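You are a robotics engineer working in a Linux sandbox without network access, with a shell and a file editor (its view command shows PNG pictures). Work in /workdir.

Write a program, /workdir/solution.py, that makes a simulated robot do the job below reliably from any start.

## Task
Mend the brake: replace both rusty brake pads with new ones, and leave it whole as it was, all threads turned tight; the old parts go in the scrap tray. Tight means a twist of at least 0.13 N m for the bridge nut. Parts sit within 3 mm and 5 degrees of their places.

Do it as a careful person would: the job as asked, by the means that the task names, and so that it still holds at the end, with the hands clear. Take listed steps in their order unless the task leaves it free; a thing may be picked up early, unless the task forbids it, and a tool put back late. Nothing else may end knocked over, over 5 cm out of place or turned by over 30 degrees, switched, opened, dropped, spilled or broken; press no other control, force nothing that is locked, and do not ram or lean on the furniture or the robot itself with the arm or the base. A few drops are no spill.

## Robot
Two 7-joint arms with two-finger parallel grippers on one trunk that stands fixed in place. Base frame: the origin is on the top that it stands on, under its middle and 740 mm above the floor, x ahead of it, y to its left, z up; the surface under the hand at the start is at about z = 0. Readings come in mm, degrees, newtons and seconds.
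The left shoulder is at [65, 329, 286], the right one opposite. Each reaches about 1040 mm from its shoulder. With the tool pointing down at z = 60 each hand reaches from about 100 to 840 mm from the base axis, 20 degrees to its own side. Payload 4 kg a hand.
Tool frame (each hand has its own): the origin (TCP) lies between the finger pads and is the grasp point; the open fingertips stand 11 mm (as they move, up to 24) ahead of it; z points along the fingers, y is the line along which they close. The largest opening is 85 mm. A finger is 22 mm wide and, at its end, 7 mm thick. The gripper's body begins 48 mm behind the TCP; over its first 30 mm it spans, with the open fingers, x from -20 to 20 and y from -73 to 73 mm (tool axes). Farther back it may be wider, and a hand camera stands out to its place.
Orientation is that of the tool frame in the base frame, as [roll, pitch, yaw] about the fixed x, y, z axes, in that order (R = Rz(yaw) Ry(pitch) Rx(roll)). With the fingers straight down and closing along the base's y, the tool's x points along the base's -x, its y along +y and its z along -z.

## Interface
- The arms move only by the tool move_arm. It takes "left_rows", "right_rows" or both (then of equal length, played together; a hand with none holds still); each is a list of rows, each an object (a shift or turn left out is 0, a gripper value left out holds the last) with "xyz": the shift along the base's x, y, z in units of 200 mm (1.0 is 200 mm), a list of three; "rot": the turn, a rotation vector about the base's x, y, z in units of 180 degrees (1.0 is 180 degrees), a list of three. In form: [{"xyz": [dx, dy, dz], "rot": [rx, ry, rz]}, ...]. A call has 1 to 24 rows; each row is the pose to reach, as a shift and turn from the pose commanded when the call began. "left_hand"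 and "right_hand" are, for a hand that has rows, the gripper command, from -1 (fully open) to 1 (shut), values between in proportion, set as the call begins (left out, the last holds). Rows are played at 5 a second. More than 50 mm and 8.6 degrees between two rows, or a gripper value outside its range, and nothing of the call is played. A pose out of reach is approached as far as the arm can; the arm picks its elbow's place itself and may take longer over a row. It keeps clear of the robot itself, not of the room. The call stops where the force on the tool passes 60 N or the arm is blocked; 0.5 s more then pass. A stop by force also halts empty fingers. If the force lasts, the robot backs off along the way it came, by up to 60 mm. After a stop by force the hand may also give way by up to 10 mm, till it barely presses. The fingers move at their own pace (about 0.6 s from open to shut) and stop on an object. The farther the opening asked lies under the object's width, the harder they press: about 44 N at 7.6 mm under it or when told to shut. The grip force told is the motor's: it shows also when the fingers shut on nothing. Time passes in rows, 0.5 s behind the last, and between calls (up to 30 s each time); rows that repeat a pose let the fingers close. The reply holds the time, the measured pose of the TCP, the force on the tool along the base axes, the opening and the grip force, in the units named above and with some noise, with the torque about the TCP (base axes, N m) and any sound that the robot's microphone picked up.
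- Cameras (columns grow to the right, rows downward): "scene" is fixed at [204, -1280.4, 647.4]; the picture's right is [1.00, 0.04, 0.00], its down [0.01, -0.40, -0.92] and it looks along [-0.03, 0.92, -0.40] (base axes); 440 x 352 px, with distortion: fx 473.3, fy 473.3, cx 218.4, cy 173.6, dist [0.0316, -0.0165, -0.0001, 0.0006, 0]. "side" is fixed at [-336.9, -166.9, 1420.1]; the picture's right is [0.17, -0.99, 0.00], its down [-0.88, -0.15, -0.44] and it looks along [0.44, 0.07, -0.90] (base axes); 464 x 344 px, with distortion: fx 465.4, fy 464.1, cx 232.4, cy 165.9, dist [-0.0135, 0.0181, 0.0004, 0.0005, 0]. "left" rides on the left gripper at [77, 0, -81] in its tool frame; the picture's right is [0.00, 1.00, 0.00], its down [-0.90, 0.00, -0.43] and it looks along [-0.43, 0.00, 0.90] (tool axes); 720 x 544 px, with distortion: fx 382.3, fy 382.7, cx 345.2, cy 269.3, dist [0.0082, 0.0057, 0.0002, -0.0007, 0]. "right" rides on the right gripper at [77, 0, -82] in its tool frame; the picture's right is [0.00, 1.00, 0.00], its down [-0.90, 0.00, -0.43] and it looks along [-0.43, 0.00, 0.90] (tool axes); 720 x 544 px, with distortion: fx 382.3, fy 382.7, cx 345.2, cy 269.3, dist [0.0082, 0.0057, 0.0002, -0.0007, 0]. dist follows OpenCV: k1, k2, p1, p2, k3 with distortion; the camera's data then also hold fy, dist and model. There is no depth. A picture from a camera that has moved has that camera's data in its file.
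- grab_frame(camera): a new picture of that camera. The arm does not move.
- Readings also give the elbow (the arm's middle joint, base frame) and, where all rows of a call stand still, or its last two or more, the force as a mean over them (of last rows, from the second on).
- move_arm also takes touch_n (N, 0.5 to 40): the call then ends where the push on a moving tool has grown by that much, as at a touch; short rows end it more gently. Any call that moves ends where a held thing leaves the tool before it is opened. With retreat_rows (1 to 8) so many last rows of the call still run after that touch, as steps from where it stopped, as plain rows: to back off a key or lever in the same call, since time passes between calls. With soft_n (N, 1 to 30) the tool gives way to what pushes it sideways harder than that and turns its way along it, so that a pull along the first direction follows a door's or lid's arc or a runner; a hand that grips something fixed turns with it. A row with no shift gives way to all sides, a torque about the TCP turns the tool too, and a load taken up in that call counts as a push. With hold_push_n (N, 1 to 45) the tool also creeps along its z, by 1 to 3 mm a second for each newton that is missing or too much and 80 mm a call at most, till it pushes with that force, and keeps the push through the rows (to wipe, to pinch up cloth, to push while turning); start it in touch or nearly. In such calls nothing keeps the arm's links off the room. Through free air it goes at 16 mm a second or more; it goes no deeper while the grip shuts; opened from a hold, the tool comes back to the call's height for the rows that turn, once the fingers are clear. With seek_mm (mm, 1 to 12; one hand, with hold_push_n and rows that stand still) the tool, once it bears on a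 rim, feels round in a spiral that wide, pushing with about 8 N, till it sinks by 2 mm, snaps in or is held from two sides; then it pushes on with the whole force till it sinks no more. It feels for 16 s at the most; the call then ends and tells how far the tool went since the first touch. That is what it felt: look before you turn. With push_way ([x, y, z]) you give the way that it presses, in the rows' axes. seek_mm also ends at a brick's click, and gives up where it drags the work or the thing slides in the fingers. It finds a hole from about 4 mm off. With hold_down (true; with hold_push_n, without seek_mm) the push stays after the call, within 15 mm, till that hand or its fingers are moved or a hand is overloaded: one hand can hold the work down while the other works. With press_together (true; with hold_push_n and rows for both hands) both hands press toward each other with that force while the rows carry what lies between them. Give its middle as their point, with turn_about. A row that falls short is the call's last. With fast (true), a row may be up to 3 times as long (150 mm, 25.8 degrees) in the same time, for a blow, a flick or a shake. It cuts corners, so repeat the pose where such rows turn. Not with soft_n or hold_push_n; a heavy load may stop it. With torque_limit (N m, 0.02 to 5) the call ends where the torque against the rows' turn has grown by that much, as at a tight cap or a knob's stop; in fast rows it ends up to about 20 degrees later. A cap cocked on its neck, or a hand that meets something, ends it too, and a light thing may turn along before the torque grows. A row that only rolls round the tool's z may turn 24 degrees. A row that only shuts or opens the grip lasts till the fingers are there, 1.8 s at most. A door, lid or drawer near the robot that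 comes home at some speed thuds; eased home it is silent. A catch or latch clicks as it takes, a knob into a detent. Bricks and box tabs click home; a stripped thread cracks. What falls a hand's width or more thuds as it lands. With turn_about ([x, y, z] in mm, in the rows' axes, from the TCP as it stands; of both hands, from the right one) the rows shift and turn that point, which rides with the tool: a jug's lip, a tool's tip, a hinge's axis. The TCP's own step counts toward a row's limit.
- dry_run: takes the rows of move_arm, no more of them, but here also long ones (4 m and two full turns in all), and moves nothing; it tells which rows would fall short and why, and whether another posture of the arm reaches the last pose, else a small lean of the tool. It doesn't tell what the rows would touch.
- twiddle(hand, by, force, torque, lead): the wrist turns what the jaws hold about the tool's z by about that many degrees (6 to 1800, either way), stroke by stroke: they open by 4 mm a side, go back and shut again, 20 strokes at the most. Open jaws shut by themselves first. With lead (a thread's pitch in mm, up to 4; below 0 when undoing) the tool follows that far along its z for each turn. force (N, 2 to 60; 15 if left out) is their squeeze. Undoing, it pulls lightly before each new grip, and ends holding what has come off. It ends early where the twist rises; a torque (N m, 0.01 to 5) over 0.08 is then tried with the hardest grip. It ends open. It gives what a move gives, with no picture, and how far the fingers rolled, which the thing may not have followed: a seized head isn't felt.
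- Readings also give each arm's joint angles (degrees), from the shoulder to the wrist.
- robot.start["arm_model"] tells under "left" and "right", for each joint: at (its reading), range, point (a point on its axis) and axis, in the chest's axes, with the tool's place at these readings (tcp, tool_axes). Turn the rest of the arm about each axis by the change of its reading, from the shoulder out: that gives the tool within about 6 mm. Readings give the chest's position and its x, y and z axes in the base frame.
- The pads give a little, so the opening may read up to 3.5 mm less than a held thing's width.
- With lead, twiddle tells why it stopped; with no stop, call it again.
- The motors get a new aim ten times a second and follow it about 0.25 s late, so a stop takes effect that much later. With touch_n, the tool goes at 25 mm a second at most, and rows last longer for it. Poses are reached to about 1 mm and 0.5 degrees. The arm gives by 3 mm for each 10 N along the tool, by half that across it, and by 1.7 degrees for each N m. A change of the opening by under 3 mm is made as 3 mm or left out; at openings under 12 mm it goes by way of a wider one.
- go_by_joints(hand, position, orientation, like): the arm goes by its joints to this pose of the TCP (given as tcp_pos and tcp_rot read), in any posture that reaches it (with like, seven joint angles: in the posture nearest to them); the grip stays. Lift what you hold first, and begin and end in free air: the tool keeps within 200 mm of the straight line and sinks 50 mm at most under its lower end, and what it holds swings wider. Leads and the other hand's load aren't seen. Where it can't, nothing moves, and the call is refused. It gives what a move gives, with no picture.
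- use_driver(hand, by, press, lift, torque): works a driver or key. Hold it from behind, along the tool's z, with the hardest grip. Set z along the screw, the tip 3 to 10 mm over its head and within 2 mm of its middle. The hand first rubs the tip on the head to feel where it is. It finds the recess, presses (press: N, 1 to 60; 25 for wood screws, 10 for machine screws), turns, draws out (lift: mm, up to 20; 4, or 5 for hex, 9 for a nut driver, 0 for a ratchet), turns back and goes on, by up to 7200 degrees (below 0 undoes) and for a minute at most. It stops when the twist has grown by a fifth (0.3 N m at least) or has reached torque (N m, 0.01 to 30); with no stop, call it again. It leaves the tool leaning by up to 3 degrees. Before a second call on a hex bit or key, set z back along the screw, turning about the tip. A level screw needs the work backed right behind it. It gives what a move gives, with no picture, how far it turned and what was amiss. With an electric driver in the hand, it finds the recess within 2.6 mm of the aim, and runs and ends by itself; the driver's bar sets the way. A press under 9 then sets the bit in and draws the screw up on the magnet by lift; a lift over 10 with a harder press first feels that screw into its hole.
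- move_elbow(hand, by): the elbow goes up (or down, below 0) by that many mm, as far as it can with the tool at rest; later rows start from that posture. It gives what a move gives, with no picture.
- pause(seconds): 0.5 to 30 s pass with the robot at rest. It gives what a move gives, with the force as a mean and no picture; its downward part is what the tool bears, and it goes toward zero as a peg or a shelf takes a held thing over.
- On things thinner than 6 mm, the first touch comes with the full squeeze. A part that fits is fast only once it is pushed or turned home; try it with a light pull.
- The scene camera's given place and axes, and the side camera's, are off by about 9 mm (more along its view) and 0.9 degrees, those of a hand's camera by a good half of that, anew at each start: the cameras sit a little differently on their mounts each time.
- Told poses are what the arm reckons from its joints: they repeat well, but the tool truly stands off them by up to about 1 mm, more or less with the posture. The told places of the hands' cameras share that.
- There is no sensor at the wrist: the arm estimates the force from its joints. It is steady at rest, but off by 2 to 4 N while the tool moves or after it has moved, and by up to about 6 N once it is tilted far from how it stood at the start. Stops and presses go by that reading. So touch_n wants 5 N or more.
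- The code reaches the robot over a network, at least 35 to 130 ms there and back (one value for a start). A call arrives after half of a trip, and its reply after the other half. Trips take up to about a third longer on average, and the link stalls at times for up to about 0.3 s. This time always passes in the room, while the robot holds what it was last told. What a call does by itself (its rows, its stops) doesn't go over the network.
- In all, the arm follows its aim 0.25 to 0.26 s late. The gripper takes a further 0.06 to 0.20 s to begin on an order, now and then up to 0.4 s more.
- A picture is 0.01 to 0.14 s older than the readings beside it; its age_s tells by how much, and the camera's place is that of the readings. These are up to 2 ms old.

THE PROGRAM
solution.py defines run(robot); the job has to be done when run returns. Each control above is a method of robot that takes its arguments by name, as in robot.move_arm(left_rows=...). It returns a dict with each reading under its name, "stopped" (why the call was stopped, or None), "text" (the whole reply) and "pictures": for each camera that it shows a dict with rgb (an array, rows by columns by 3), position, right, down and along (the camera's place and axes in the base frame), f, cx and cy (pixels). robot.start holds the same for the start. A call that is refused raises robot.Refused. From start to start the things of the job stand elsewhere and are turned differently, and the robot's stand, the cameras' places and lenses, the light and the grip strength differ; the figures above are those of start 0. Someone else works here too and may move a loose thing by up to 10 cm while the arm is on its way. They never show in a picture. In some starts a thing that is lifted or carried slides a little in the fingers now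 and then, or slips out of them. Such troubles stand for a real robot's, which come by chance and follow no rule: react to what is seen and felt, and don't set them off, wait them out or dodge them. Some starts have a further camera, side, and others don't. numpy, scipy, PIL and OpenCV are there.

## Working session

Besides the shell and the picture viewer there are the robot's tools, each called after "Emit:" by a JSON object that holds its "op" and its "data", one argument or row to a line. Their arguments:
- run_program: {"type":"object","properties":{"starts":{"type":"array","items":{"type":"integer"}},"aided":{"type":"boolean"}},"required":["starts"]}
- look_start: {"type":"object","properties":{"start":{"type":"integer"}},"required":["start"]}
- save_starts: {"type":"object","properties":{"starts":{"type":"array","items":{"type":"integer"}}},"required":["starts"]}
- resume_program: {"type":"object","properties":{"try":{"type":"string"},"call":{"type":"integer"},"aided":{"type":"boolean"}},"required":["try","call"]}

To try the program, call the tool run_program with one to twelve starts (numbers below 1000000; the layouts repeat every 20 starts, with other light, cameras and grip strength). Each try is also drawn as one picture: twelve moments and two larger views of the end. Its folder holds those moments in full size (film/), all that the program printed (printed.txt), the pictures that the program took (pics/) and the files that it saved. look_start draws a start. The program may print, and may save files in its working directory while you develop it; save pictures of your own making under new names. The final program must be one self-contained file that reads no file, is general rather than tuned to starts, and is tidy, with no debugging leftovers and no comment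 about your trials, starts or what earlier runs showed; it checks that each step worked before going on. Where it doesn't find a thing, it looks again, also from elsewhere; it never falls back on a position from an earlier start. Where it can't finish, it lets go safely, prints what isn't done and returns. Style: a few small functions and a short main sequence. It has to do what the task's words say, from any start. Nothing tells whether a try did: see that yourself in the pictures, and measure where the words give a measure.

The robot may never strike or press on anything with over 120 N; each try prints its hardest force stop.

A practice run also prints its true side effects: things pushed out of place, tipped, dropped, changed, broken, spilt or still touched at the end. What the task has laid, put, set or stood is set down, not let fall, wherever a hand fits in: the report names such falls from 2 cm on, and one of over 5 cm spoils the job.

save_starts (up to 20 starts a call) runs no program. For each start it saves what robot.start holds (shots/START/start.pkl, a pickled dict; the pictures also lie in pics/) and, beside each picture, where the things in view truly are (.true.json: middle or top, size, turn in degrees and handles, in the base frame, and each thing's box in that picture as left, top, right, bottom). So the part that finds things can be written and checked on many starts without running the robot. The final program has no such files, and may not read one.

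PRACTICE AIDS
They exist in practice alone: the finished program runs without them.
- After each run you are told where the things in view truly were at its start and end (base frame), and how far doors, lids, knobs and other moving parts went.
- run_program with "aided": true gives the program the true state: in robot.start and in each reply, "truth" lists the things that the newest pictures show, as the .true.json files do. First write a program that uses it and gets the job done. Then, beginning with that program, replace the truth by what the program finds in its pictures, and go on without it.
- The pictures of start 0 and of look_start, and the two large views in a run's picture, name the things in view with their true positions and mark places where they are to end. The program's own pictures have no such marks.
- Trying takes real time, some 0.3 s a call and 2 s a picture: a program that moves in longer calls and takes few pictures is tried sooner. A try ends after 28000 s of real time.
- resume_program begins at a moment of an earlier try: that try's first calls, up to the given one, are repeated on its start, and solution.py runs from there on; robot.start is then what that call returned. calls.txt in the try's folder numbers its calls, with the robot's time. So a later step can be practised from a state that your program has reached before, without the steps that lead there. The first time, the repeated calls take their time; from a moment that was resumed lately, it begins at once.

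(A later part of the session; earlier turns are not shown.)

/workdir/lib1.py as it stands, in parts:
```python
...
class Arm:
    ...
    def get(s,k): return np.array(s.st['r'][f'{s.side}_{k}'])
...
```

View /workdir/v/m.png

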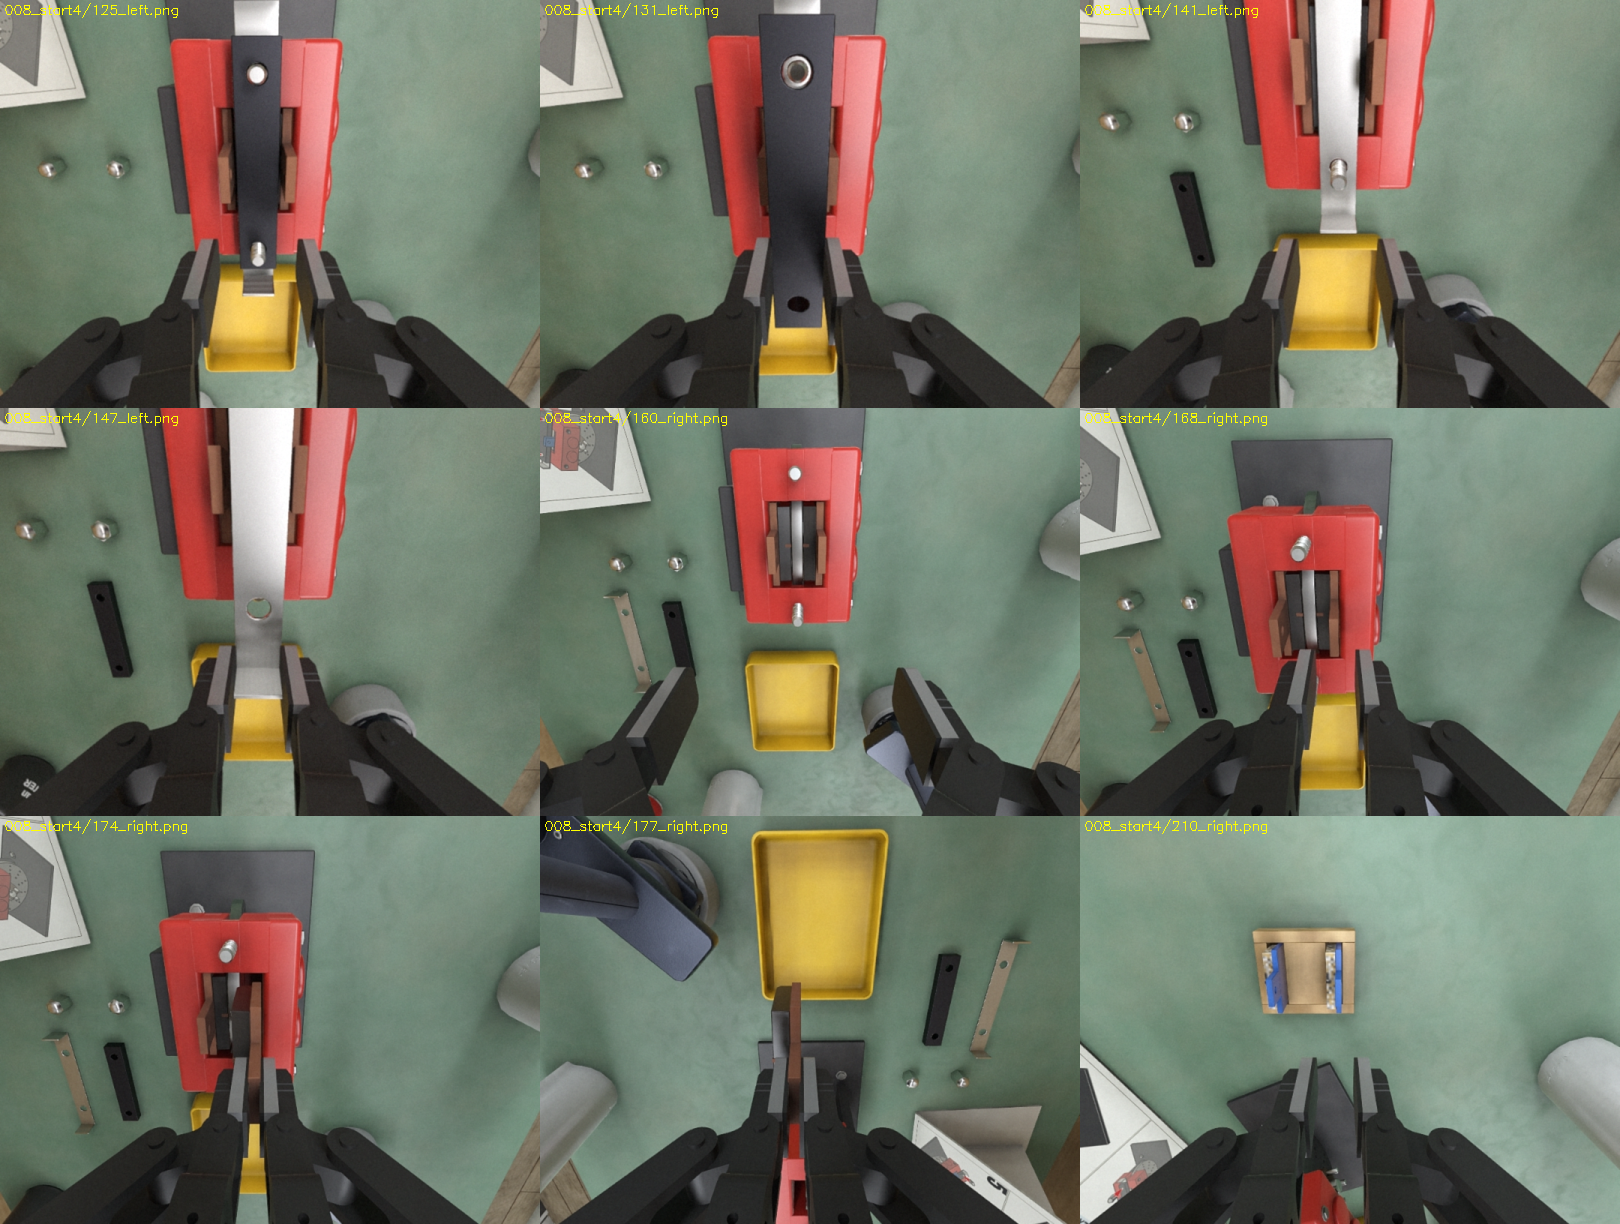

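View /workdir/v/m2.png

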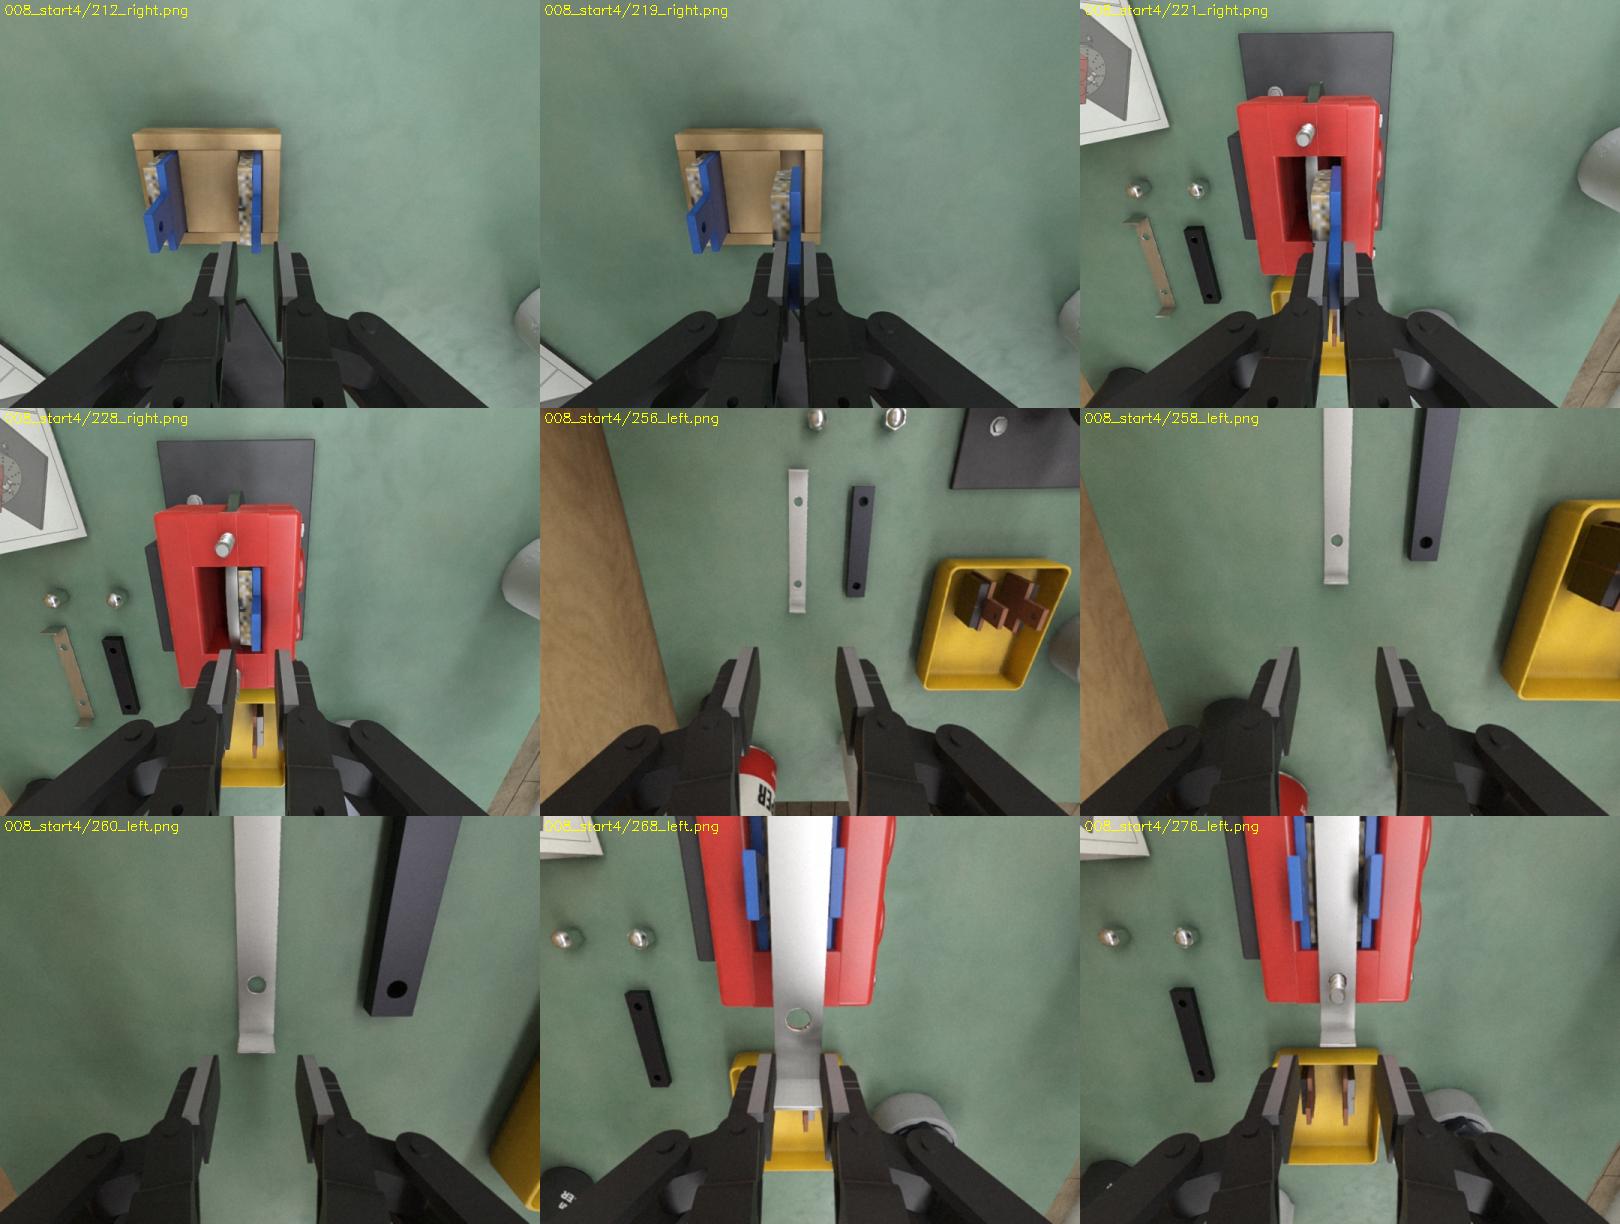

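View /workdir/v/m3.png

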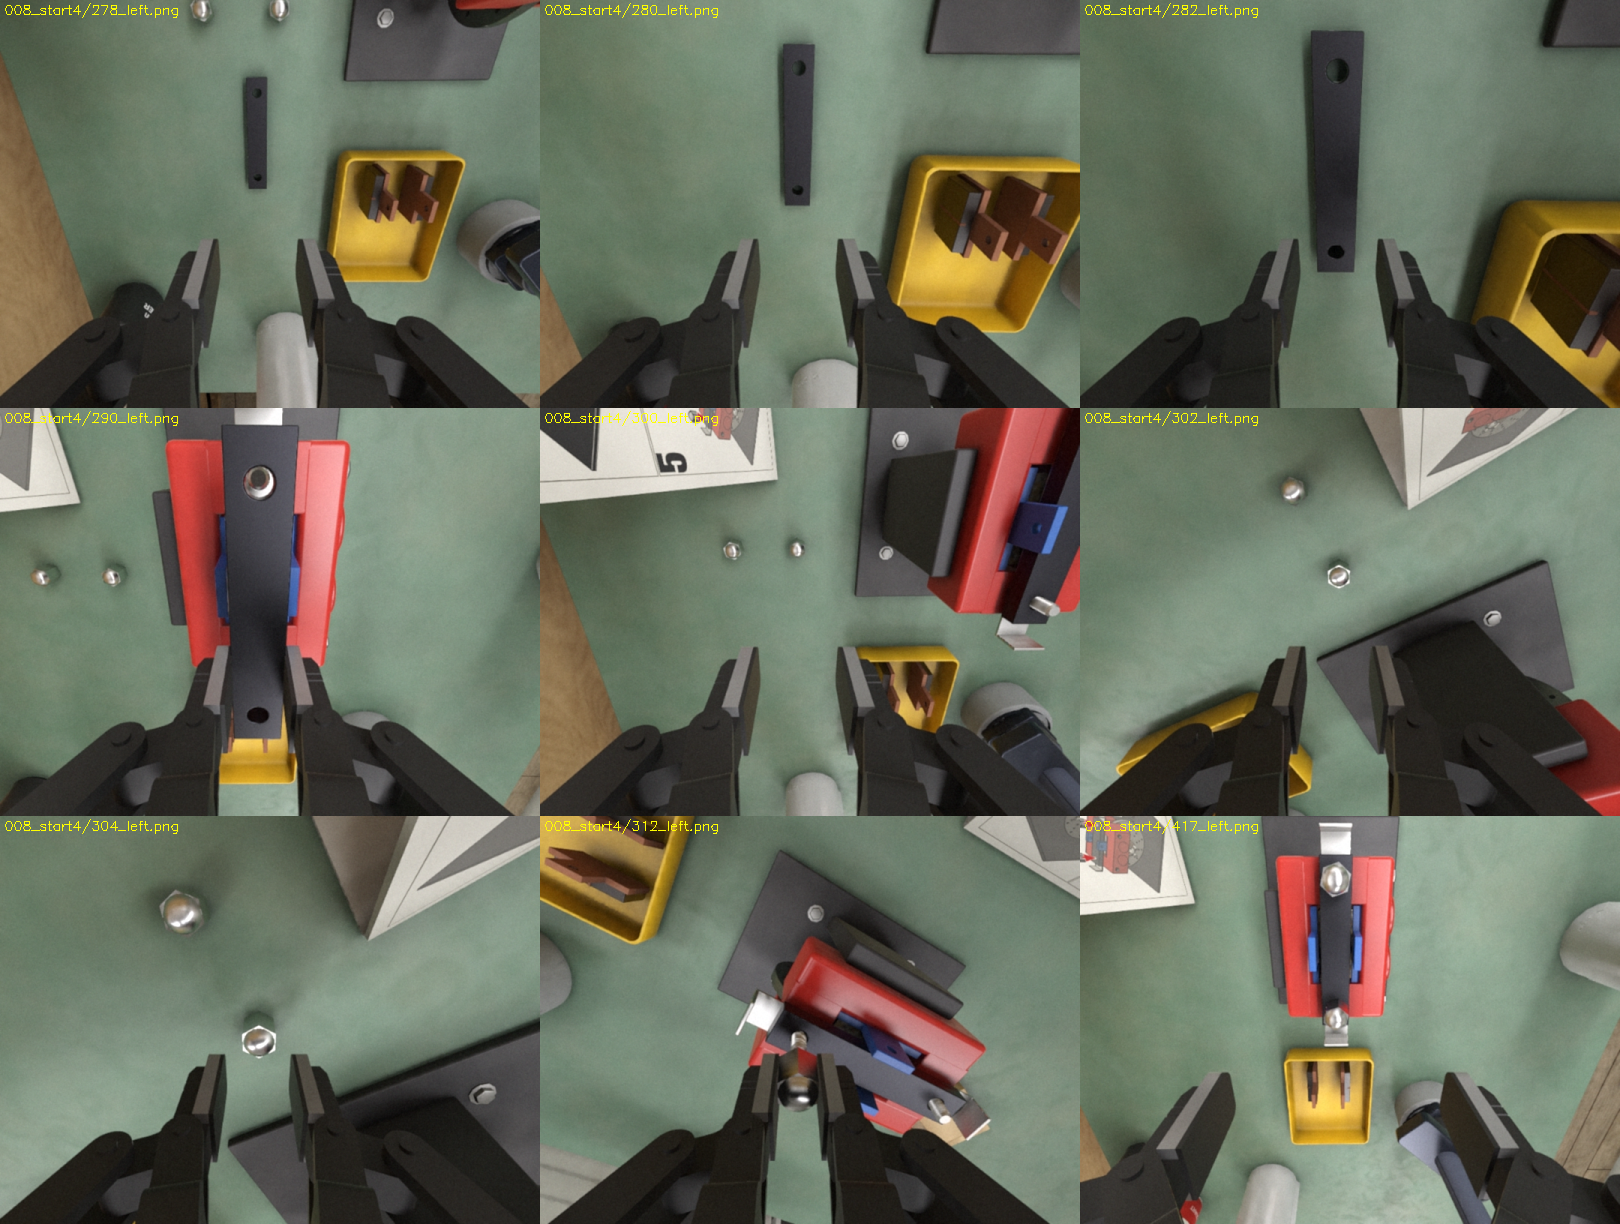

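```bash
cd /workdir && cat > crop.py <<'E'
import sys,cv2,numpy as np
# crop.py out cols size file:cx:cy:half ...
out,cols,S=sys.argv[1],int(sys.argv[2]),int(sys.argv[3]); ims=[]
for a in sys.argv[4:]:
    f,x,y,h=a.split(':'); x,y,h=int(x),int(y),int(h)
    im=cv2.getRectSubPix(cv2.imread(f),(2*h,2*h),(x-.5,y-.5)); ims.append(cv2.resize(im,(S,S),interpolation=cv2.INTER_CUBIC))
while len(ims)%cols: ims.append(ims[0]*0)
cv2.imwrite(out,np.vstack([np.hstack(ims[i:i+cols]) for i in range(0,len(ims),cols)]))
E
P=runs/008_start4/pics; ls $P/16{2,4}_right.png; python3 crop.py v/c.png 3 520 $P/162_right.png:345:200:180 $P/228_right.png:320:220:170 $P/212_right.png:275:255:110 $P/304_left.png:345:300:45 $P/304_left.png:242:130:45 $P/312_left.png:345:345:70
```

```text
runs/008_start4/pics/162_right.png
runs/008_start4/pics/164_right.png
```

View /workdir/v/c.png

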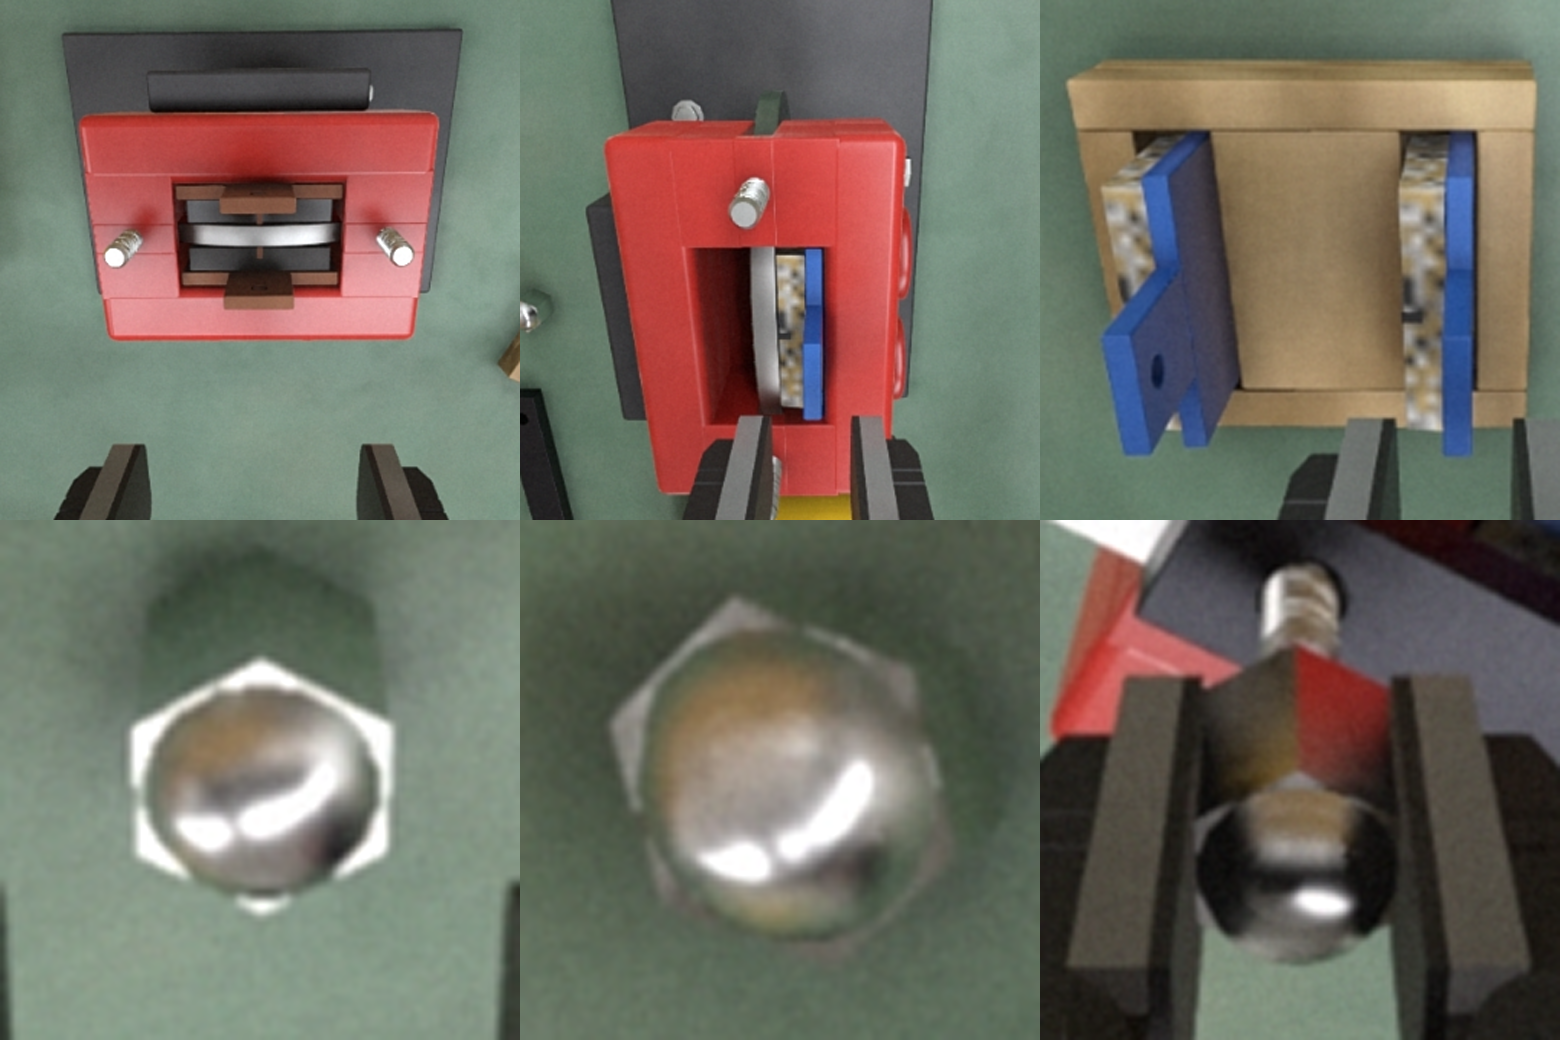

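```bash
mkdir -p /workdir/src && cd /workdir && cat > src/a_geom.py <<'E'
"""Mend the brake: strip the caliper, swap both pads, and build it up again.

Lengths are in mm and angles in degrees. Poses are 4 x 4 matrices. The brake's
frame lies on the table between the studs, x along the bridge, y toward the
bracket. A part's frame lies in the middle of its underside.
"""
import itertools

import cv2
import numpy as np
from scipy.ndimage import map_coordinates
from scipy.spatial import ConvexHull
from scipy.spatial.transform import Rotation

inv, norm = np.linalg.inv, np.linalg.norm


class Trouble(Exception):
    """A step did not work."""


# ---------------------------------------------------------------- poses

def wrap(angle, period=360):
    return (angle + period / 2) % period - period / 2


def moved(step):
    """The pose for a shift and a rotation vector, six numbers."""
    pose = np.eye(4)
    pose[:3, :3] = cv2.Rodrigues(np.radians(np.array(step[3:], float)))[0]
    pose[:3, 3] = step[:3]
    return pose


def step_of(pose):
    return np.r_[pose[:3, 3], Rotation.from_matrix(pose[:3, :3]).as_rotvec(degrees=True)]


def at(x=0, y=0, z=0, yaw=0):
    return moved((x, y, z, 0, 0, yaw))


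def tool(x, y, z, heading=0, lean=0):
    """The tool pointing down, its camera toward heading, leaning about its closing line."""
    return at(x, y, z, heading) @ moved((0, 0, 0, 180, 0, 0)) @ moved((0, 0, 0, 0, lean, 0))


def above(pose, height):
    return at(z=height) @ pose


def yaw_of(pose):
    return np.degrees(np.arctan2(pose[1, 0], pose[0, 0]))


def heading_of(pose):
    return np.degrees(np.arctan2(pose[0, 1], -pose[1, 1]))


def apart(a, b):
    return norm(a[:2, 3] - b[:2, 3])


def place(pose, points):
    return np.asarray(points, float) @ pose[:3, :3].T + pose[:3, 3]
E
cat > src/b_shapes.py <<'E'


# ---------------------------------------------------------------- shapes

RED, BLUE, YELLOW = (1, -.5, -.5), (-.8, 0, .8), (.4, .4, -.8)
DARK, NOT_GREEN, NOT_RED, ANY = (-.4, -.4, -.4), (.8, -1.6, .8), (-1, .5, .5), (0, 0, 0)


class Solid:
    """A convex piece. Its outline is sought where the tint falls off; with no tint it only hides."""

    def __init__(self, points, tint=None):
        self.points, self.tint = np.array(points, float), tint
        self.flat = np.ptp(self.points, axis=0).min() == 0
        self.planes = None if self.flat else np.unique(ConvexHull(self.points).equations.round(4), axis=0)


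def box(xs, ys, zs):
    return list(itertools.product(xs, ys, zs))


def rounded(xs, ys, zs, radius):
    ways = [w / norm(w) for w in np.array(box(*[(0, 1)] * 3)[1:], float)]
    corners = np.array(box(xs, ys, zs), float)
    signs = np.sign(corners - corners.mean(0))
    return [c + s * radius * (w - 1) for c, s in zip(corners, signs) for w in ways]


def ring(radius, z, x=0, sides=20):
    return [(x + radius * np.sin(a), radius * np.cos(a), z) for a in np.arange(sides) * 2 * np.pi / sides]


def fingertip(opening):
    """How far the fingertips stand ahead of the TCP."""
    return np.sqrt(57.15 ** 2 - (opening / 2 - 5) ** 2) - 32.1


def gripper(opening):
    tip, w = fingertip(opening), opening / 2
    return [Solid(np.array(points) * (1, side, 1)) for side in (-1, 1) for points in (
        box((-11, 11), (w, w + 7), (tip, tip - 38)) + box((-8, 8), [w + 16], (tip - 8, tip - 38)),
        box((-14, 14), (w + 2, w + 25), [tip - 33]) + box((-20, 20), (5, 75), [-60]))]
E
cat > src/c_fit.py <<'E'


# ---------------------------------------------------------------- fitting shapes to pictures

class View:
    """A picture of a hand camera, with the tool's pose and the things that may hide others."""

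    def __init__(self, picture, arm, hiders=()):
        self.rgb = cv2.GaussianBlur(picture['rgb'].astype(np.float32), (0, 0), 0.8)
        self.focus = np.array([picture['f'], picture.get('fy', picture['f'])])
        self.centre = np.array([picture['cx'], picture['cy']])
        self.dist = np.array(picture.get('dist', np.zeros(5)), float)
        self.arm, self.tool = arm, arm.pose
        self.hiders = [(gripper(arm.opening), self.tool), *hiders]

    @property
    def camera(self):
        return self.tool @ self.arm.mount

    def project(self, points, camera=None):
        p = place(inv(self.camera if camera is None else camera), points)
        x, y = p[:, :2].T / np.maximum(p[:, 2], 1)
        k1, k2, p1, p2 = self.dist[:4]
        rr = np.minimum(x * x + y * y, 4)
        gain = 1 + k1 * rr + k2 * rr * rr + 2 * (p1 * y + p2 * x)
        return np.c_[x * gain + p2 * rr, y * gain + p1 * rr] * self.focus + self.centre

    def on_level(self, pixels, z):
        """Where the rays through these pixels meet the height z."""
        matrix = np.c_[np.diag([*self.focus, 0])[:, :2], [*self.centre, 1]]
        flat = cv2.undistortPoints(np.array(pixels, float).reshape(-1, 1, 2), matrix, self.dist)[:, 0]
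        rays, eye = np.c_[flat, np.ones(len(flat))] @ self.camera[:3, :3].T, self.camera[:3, 3]
        return eye + rays * ((z - eye[2]) / np.minimum(rays[:, 2], -1e-3))[:, None]

    def shows(self, pixels, margin=3):
        return np.all((pixels > margin) & (pixels < np.array(self.rgb.shape[1::-1]) - 1 - margin), axis=-1)

    def colours(self, pixels):
        where = np.moveaxis(pixels, -1, 0)[::-1]
        return np.stack([map_coordinates(self.rgb[..., c], where, order=1, mode='nearest') for c in range(3)], -1)

    def hidden(self, points, solids, pose, margin):
        points, eye = place(inv(pose), points), place(inv(pose), self.camera[:3, 3])
        result = np.zeros(len(points), bool)
        for planes in (s.planes for s in solids if not s.flat):
            start = points @ planes[:, :3].T + planes[:, 3] - margin
            slope = (eye - points) @ planes[:, :3].T + 1e-9
            enter = np.where(slope < 0, -start / slope, 0).max(1).clip(0)
            result |= enter < np.where(slope > 0, -start / slope, 1).min(1).clip(None, 1)
        return result

    def outline(self, shape, pose):
        """The shape's visible outline: points in its own frame, outward normals in the picture, tints."""
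        found = []
        for solid in (s for s in shape if s.tint is not None):
            pixels = self.project(place(pose, solid.points))
            loop = cv2.convexHull(pixels.astype(np.float32), returnPoints=False)[:, 0]
            sides = np.roll(pixels[loop], -1, 0) - pixels[loop]
            lengths = norm(sides, axis=1) + 1e-9
            count = int(np.clip(lengths.sum() / 3, 8, 160))
            along = (np.arange(count) + .5) * lengths.sum() / count
            i = np.searchsorted(lengths.cumsum(), along)
            share = ((lengths.cumsum()[i] - along) / lengths[i])[:, None]
            points = solid.points[loop[i]] * share + solid.points[np.roll(loop, -1)[i]] * (1 - share)
            world = place(pose, points)
            seen = self.shows(self.project(world))
            seen &= ~self.hidden(world, [s for s in shape if s is not solid], pose, -.2 if solid.flat else .2)
            for solids, where in self.hiders:
                seen &= ~self.hidden(world, solids, where, .8)
            normals = sides[i][:, ::-1] * (1, -1) / lengths[i, None]
            found.append(np.c_[points, normals, np.tile(solid.tint, (count, 1))][seen])
        return np.split(np.vstack(found), (3, 5), axis=1)

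    def contrast(self, pixels, normals, tints, gap=1.0):
        """How sharply the tint falls off across the outline at these pixels."""
        fall = self.colours(pixels - gap * normals) - self.colours(pixels + gap * normals)
        return np.where(tints.any(-1), (fall * tints).sum(-1), norm(fall, axis=-1) * .6)

    def edges(self, shape, pose, reach):
        """Outline points with the edge found within reach pixels of each, and how clear it is."""
        points, normals, tints = self.outline(shape, pose)
        offsets = np.arange(-reach - .5, reach + .6, .5)
        pixels = self.project(place(pose, points))
        rise = self.contrast(pixels[:, None] + offsets[:, None] * normals[:, None], normals[:, None], tints[:, None])
        before, here, after = rise[:, :-2], rise[:, 1:-1], rise[:, 2:]
        clear = np.where((here >= before) & (here > after), saturate(here), 0)
        i, k = np.arange(len(points)), (clear * np.exp(-.5 * (offsets[1:-1] / reach) ** 2)).argmax(1)
        shift = offsets[k + 1] + (.25 * (after - before) / (2 * here - before - after + 1e-6))[i, k].clip(-.25, .25)
        return points, normals, pixels + shift[:, None] * normals, clear[i, k]


def saturate(contrast):
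    return np.maximum(contrast - 4, 0) / (np.maximum(contrast - 4, 0) + 8)


def sweep(view, shape, pose, spans):
    """The pose, within these spans about the given one, whose outline lies best on edges."""
    points, normals, tints = (a[::1 + len(a) // 120] for a in view.outline(shape, pose))
    if len(points) < 8:
        return pose
    pixels = view.project(place(pose, points))
    free = np.flatnonzero(spans)
    rates = np.array([view.project(place(pose @ moved(np.eye(6)[k]), points)) - pixels for k in free])
    counts = (np.abs(rates).mean(1).max(1) * np.array(spans)[free] / 1.5).clip(1, 10).astype(int)
    steps = np.array(list(itertools.product(*[np.linspace(-spans[k], spans[k], 2 * n + 1) for k, n in zip(free, counts)])))
    scores = saturate(view.contrast(pixels + np.tensordot(steps, rates, 1), normals, tints, 1.5)).mean(1)
    best = np.zeros(6)
    best[free] = steps[(scores - .03 * ((steps / np.array(spans)[free]) ** 2).sum(1)).argmax()]
    return pose @ moved(best)


def fit(views, shape, pose, spread, mount_spread=(0,) * 6, reaches=(4, 3, 2)):
    """Refine a pose, and the camera's mount if asked. Gives the pose and the share of the outline on edges."""
    arm = views[0].arm
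    scale, origin, mount = np.r_[spread, mount_spread], pose, arm.mount
    free, state = np.flatnonzero(scale), np.zeros(12)

    def misses(state):
        return np.concatenate([
            ((v.project(place(origin @ moved(state[:6]), points), v.tool @ mount @ moved(state[6:])) - target)
             * normals).sum(1) for v, (points, normals, target, _) in zip(views, matches)])

    for reach in reaches:
        matches = [v.edges(shape, pose, reach) for v in views]
        clear = np.concatenate([m[3] for m in matches])
        if len(clear) < 8:
            return pose, 0.
        miss = misses(state)
        rates = np.array([(misses(state + .05 * np.eye(12)[k]) - miss) / .05 for k in free]).T
        change = np.zeros(len(free))
        for width in np.geomspace(reach, reach / 4, 6):
            weighted = rates.T * clear / (1 + ((miss + rates @ change) / width) ** 2) ** 2 / 4
            change = -np.linalg.solve(weighted @ rates + np.diag(scale[free] ** -2.),
                                      weighted @ miss + state[free] / scale[free] ** 2)
        state[free] += change
        pose, arm.mount = origin @ moved(state[:6]), mount @ moved(state[6:])
    return pose, np.mean((np.abs(misses(state)) < 1) & (clear > .3))
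E
cat > dev.py <<'E'
import pickle,glob,sys,os,json
import numpy as np,cv2
np.set_printoptions(precision=2,suppress=True,linewidth=200)
def load_src(*names):
    g={}
    exec(''.join(open(f'/workdir/src/{n}.py').read() for n in names),g); return g
class FakeArm: pass
def cam_pose(c):
    T=np.eye(4); T[:3,:3]=np.array([c['right'],c['down'],c['along']]).T; T[:3,3]=c['position']
    u,_,v=np.linalg.svd(T[:3,:3]); T[:3,:3]=u@v; return T
def load_run(run,View):
    L=pickle.load(open(f'/workdir/runs/{run}/log.pkl','rb'))
    fs=[f for f in sorted(glob.glob(f'/workdir/runs/{run}/pics/*.png')) if '/000_' not in f]
    arms={}; out=[]
    for l,f in zip(L,fs):
        a=arms.get(l['side'])
        if a is None: a=arms[l['side']]=FakeArm(); a.mount=np.linalg.inv(l['T'])@cam_pose(l['cam']); a.told=a.mount.copy()
        a.pose=l['T']; a.opening=l['w']
        pic=dict(l['cam'],rgb=cv2.imread(f)[...,::-1]); v=View(pic,a); v.l=l; v.raw=pic['rgb']; v.f=f; out.append(v)
    return out
def draw(v,items,crop=None,S=2,size=None):
    im=cv2.resize(np.ascontiguousarray(v.raw[...,::-1]),None,fx=S,fy=S,interpolation=cv2.INTER_CUBIC); allp=[]
    for shape,pose in items:
        pts,n,t=v.outline(shape,pose); px=v.project(pts@pose[:3,:3].T+pose[:3,3]); allp.append(px)
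        for p in px: cv2.circle(im,tuple(np.round(((p+.5)*S-.5)*16).astype(int)),14,(255,255,0),-1,cv2.LINE_AA,4)
    if crop:
        p=np.vstack(allp); c=(p.min(0)+p.max(0))/2 if len(p) else np.array([360,272]); h=int((np.ptp(p,axis=0).max()/2+15)*S) if len(p) else 200
        im=cv2.resize(cv2.getRectSubPix(im,(2*h,2*h),tuple(map(float,c*S))),(crop,crop),interpolation=cv2.INTER_AREA)
    return im
def sheet(ims,cols,f='/workdir/v/o.png'):
    ims=list(ims)
    while len(ims)%cols: ims.append(ims[0]*0)
    cv2.imwrite(f,np.vstack([np.hstack(ims[i:i+cols]) for i in range(0,len(ims),cols)]))
E
cat > t1.py <<'E'
from dev import *
globals().update(load_src('a_geom','b_shapes','c_fit'))
V=load_run('008_start4',View)
B=at(318.2,-106.1,0,-45)
def stand(d):
    return [Solid(box((-d[0],d[0]),(d[1],d[2]),(0,d[3])),DARK),
     Solid(rounded((-d[4],d[4]),(d[5],d[6]),(d[7],154),d[8]),RED),
     Solid(box((-d[9],d[9]),(-d[10],d[10]),[154]),NOT_RED),
     Solid(box((-42,42),(40,48),(0,140)))]+[Solid(ring(4,154,x)+ring(4,179,x)+ring(3.3,180,x),ANY) for x in(-47,47)]
d=[110,-70,80,8,62,-38,38,100,3,31.5,20]
S=stand(d)
idx=[30,31,32,33,34,40,52,59]
vs=[V[i] for i in idx]
B,q=fit(vs,S,B,(5,5,0,0,0,3),(5,5,5,1,1,1),reaches=(16,12,8,6,4,3,2,2))
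print(step_of(B),q,step_of(inv(vs[0].arm.told)@vs[0].arm.mount))
sheet([draw(v,[(S,B)],520) for v in vs[:6]],3)
E
time python3 t1.py
```

```text
[ 317.21 -106.07    0.      0.      0.    -44.63] 0.4425967380876239 [ 3.61 -2.05 -7.32  0.03 -0.52 -0.06]
real	0m3.005s
user	0m2.470s
sys	0m0.600s
```

View /workdir/v/o.png

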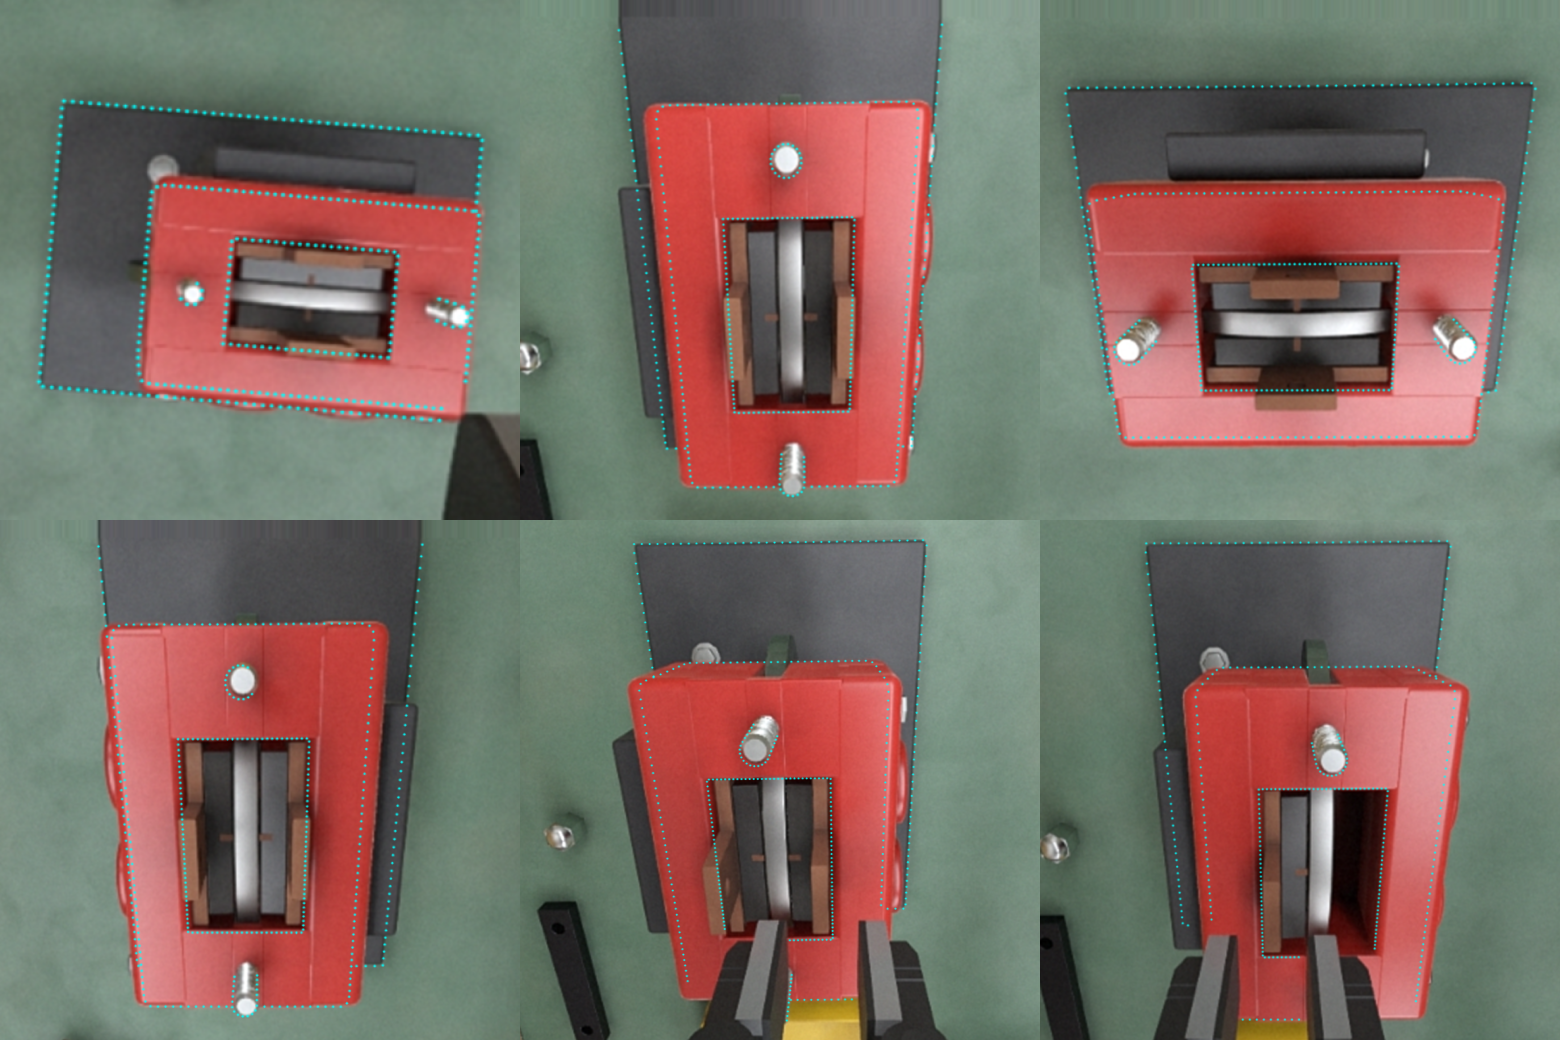

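```bash
cd /workdir && cat >> dev.py <<'E'
def bundle(G,groups,make,d,dspread,reaches=(6,4,3,2,2),mount=True,pspread=(3,3,0,0,0,2),noise=(.4,.4,.4,.06,.06,.06)):
    """groups: list of [pose, views]; make(d)->shape. Fits dims, group poses, mounts, per view noise"""
    from scipy.spatial import cKDTree
    moved,place=G['moved'],G['place']
    d=np.array(d,float); d0=d.copy(); dspread=np.array(dspread,float)
    arms=list({id(v.arm):v.arm for _,vs in groups for v in vs}.values())
    allv=[(gi,v) for gi,(_,vs) in enumerate(groups) for v in vs]
    K=len(d); n=K+6*len(arms)+6*len(groups)+6*len(allv)
    sc=np.r_[dspread,np.tile((5,5,5,1,1,1) if mount else (0,)*6,len(arms)),np.tile(pspread,len(groups)),np.tile(noise,len(allv))]
    x=np.zeros(n); m0=[a.mount.copy() for a in arms]; p0=[g[0].copy() for g in groups]; t0=[v.tool.copy() for _,v in allv]
    for reach in reaches:
        S=make(d); Sd=[make(d+.1*np.eye(K)[k]) for k in range(K)]
        J=[];r=[];w=[]
        for vi,(gi,v) in enumerate(allv):
            P=groups[gi][0]; pts,nr,tg,cl=v.edges(S,P,reach)
            if len(pts)==0: continue
            f=lambda p,P=P,C=v.camera:((v.project(place(P,p),C)-tg)*nr).sum(1)
            r0=f(pts); j=np.zeros((len(pts),n))
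            # derivative of each point by dims: from the segment it lies on
            allp=np.vstack([s.points for s in S if s.tint is not None]); own=np.concatenate([[i]*len(s.points) for i,s in enumerate(S) if s.tint is not None])
            segs=[];off=0
            for s in S:
                if s.tint is None: continue
                lp=cv2.convexHull(v.project(place(P,s.points)).astype(np.float32),returnPoints=False)[:,0]+off; off+=len(s.points); segs+=list(zip(lp,np.roll(lp,-1)))
            segs=np.array(segs); A,Bq=allp[segs[:,0]],allp[segs[:,1]]
            t=(((pts[:,None]-A)*(Bq-A)).sum(2)/(((Bq-A)**2).sum(1)+1e-9)).clip(0,1); e=np.linalg.norm(A+t[...,None]*(Bq-A)-pts[:,None],axis=2); b=e.argmin(1); t=t[np.arange(len(b)),b][:,None]
            for k in range(K):
                if dspread[k]:
                    ap=np.vstack([s.points for s in Sd[k] if s.tint is not None]); j[:,k]=(f(ap[segs[b,0]]*(1-t)+ap[segs[b,1]]*t)-r0)/.1
            ai=[id(a) for a in arms].index(id(v.arm))
            for k in range(6):
                E=moved(.05*np.eye(6)[k])
                j[:,K+6*ai+k]=(f(pts,C=v.camera@E)-r0)/.05
                j[:,K+6*len(arms)+6*gi+k]=(f(pts,P=P@E)-r0)/.05
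                j[:,K+6*len(arms)+6*len(groups)+6*vi+k]=(f(pts,C=v.tool@E@v.arm.mount)-r0)/.05
            J.append(j);r.append(r0);w.append(cl)
        J=np.vstack(J);r=np.concatenate(r);w=np.concatenate(w); fr=np.flatnonzero(sc); J=J[:,fr]; ch=np.zeros(len(fr))
        for width in np.geomspace(reach,reach/4,5):
            W=J.T*w/(1+((r+J@ch)/width)**2)**2
            ch=-np.linalg.solve(W@J+np.diag(sc[fr]**-2.),W@r+x[fr]/sc[fr]**2)
        x[fr]+=ch; d=d0+x[:K]
        for i,a in enumerate(arms): a.mount=m0[i]@moved(x[K+6*i:K+6*i+6])
        o=K+6*len(arms)
        for i,g in enumerate(groups): g[0]=p0[i]@moved(x[o+6*i:o+6*i+6])
        o+=6*len(groups)
        for i,(_,v) in enumerate(allv): v.tool=t0[i]@moved(x[o+6*i:o+6*i+6])
    e=r+J@ch
    print('dims',d,'inl',np.mean(np.abs(e)<1).round(2),'med',np.median(np.abs(e)).round(2))
    for (_,v),t in zip(allv,t0): v.fixed=v.tool; v.tool=t
    return d,x[o:].reshape(-1,6)
def truth(v,name,near=None):
    L=[t for t in v.l['truth'] if t['name']==name]
    if not L: return None
    t=min(L,key=lambda t:0 if near is None else np.linalg.norm(np.array(t['centre'])-near))
    a=np.radians(t['yaw']); T=np.eye(4); T[:2,:2]=[[np.cos(a),-np.sin(a)],[np.sin(a),np.cos(a)]]; T[:3,3]=[*t['centre'][:2],t['foot_top_z'][0]]; return T
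E
cat > t1.py <<'E'
from dev import *
G=load_src('a_geom','b_shapes','c_fit'); globals().update(G)
V=load_run('008_start4',View); V6=load_run('008_start6',View)
print([(i,v.l['tag'],v.l['side'][0]) for i,v in enumerate(V6)])
B=at(317.5,-106.1,0,-45)
def stand(d):
    return [Solid(box((-d[0],d[0]),(d[1],d[2]),(0,d[3])),DARK),
     Solid(rounded((-d[4],d[4]),(d[5],d[6]),(d[7],154),d[8]),RED),
     Solid(box((-d[9],d[9]),(-d[10],d[10]),[154]),NOT_RED),
     Solid(box((-d[11],d[11]),(42,d[12]),(0,d[13])),DARK)]+[Solid(ring(4,154,x)+ring(4,179,x)+ring(3.3,180,x),ANY) for x in(-d[14],d[14])]
d=[110,-70,80,8,62,-40,42,100,3,31.5,20,46,56,125,47]
vs=[V[i] for i in [30,31,32,33,34,40,52,59]]; vl=[V[i] for i in [0,1,2,3,4,5,6,10,13,17,20,25,67,75,85,96]]
B,q=fit(vs,stand(d),B,(5,5,0,0,0,3),(5,5,5,1,1,1),reaches=(16,12,8,6,4,3,2,2))
B2,q=fit(vl,stand(d),B,(5,5,0,0,0,3),(5,5,5,1,1,1),reaches=(16,12,8,6,4,3,2,2))
gr=[[B,vs],[B2,vl]]
d,nz=bundle(G,gr,stand,d,[1,1,1,3,3,3,3,20,2,2,2,5,5,20,.3],reaches=(8,6,4,3,3,2,2))
for g in gr: print(step_of(g[0]),step_of(inv(g[1][0].arm.told)@g[1][0].arm.mount))
print(nz)
for v in vs+vl: v.tool=v.fixed
sheet([draw(v,[(stand(d),gr[0][0])],520) for v in vs[1:5:1]]+[draw(v,[(stand(d),gr[1][0])],520) for v in (vl[1],vl[7])],3)
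pickle.dump({s:[v.arm.mount for v in V if v.l['side']==s][0] for s in('left','right')},open('v/mount4.pkl','wb'))
E
time python3 t1.py
```

```text
[(0, 'survey', 'l'), (1, 'survey', 'l'), (2, 'survey', 'l'), (3, 'calib', 'l'), (4, 'calib', 'l'), (5, 'calib', 'l'), (6, 'find nut', 'l'), (7, 'at nut', 'l'), (8, 'turning', 'l'), (9, 'turning', 'l'), (10, 'held nut', 'l'), (11, 'over nut', 'l'), (12, 'left nut', 'l'), (13, 'find nut', 'l'), (14, 'at nut', 'l'), (15, 'turning', 'l'), (16, 'turning', 'l'), (17, 'held nut', 'l'), (18, 'over nut', 'l'), (19, 'left nut', 'l'), (20, 'find bridge', 'l'), (21, 'at bridge', 'l'), (22, 'held bridge', 'l'), (23, 'over bridge', 'l'), (24, 'left bridge', 'l'), (25, 'find clip', 'l'), (26, 'at clip', 'l'), (27, 'held clip', 'l'), (28, 'over clip', 'l'), (29, 'left clip', 'l'), (30, 'survey', 'r'), (31, 'calib', 'r'), (32, 'calib', 'r'), (33, 'calib', 'r'), (34, 'find old', 'r'), (35, 'at old', 'r'), (36, 'held old', 'r'), (37, 'tray', 'r'), (38, 'over old', 'r'), (39, 'left old', 'r'), (40, 'find old', 'r'), (41, 'at old', 'r'), (42, 'held old', 'r'), (43, 'tray', 'r'), (44, 'over old', 'r'), (45, 'left old', 'r')]
dims [110.32 -70.08  80.27   7.44  61.56 -41.3   41.56 104.29   0.45  30.78  19.61  39.5   55.73 138.76  47.35] inl 0.73 med 0.33
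[ 317.42 -106.01    0.      0.      0.    -44.76] [ 2.91 -0.62 -7.48  0.29 -0.46  0.12]
[ 317.95 -105.88    0.      0.      0.    -44.86] [-0.16  0.59 -0.43 -0.03  0.37 -0.06]
[[ 0.01 -0.06  0.21  0.    0.01 -0.  ]
 [ 0.04 -0.09  0.1   0.03  0.01 -0.03]
 [-0.45  0.15  0.1  -0.01  0.02  0.02]
 [-0.24  0.1  -0.1  -0.03 -0.01  0.03]
 [-0.12 -0.17 -0.43 -0.01 -0.02 -0.01]
 [ 0.24  0.13  0.05  0.04 -0.   -0.02]
 [ 0.   -0.1  -0.02 -0.01 -0.02  0.01]
 [ 0.5   0.03  0.09 -0.01  0.01 -0.01]
 [-0.18  0.12  0.18 -0.03 -0.02 -0.01]
 [-0.2  -0.01 -0.18  0.01 -0.04  0.01]
 [-0.26  0.22  0.09 -0.02 -0.03 -0.03]
 [-0.11  0.22 -0.24 -0.01  0.04  0.  ]
 [-0.35  0.01  0.25  0.   -0.02 -0.05]
 [-0.44 -0.29  0.23  0.03 -0.01 -0.02]
 [ 0.28  0.17 -0.18  0.05 -0.   -0.06]
 [ 0.39 -0.05 -0.15 -0.02  0.02  0.01]
 [-0.29  0.25  0.02  0.02  0.01  0.  ]
 [-0.2  -0.28 -0.26 -0.01 -0.    0.04]
 [-0.08 -0.18  0.13 -0.   -0.01  0.02]
 [ 0.32 -0.25 -0.02  0.    0.    0.01]
 [ 0.42  0.02  0.01 -0.    0.01  0.03]
 [ 0.48  0.01 -0.11 -0.01  0.02  0.05]
 [-0.44  0.16 -0.16 -0.03 -0.01  0.  ]
 [ 0.66 -0.13  0.38  0.01  0.03 -0.02]]
real	0m7.001s
user	0m7.486s
sys	0m0.735s
```

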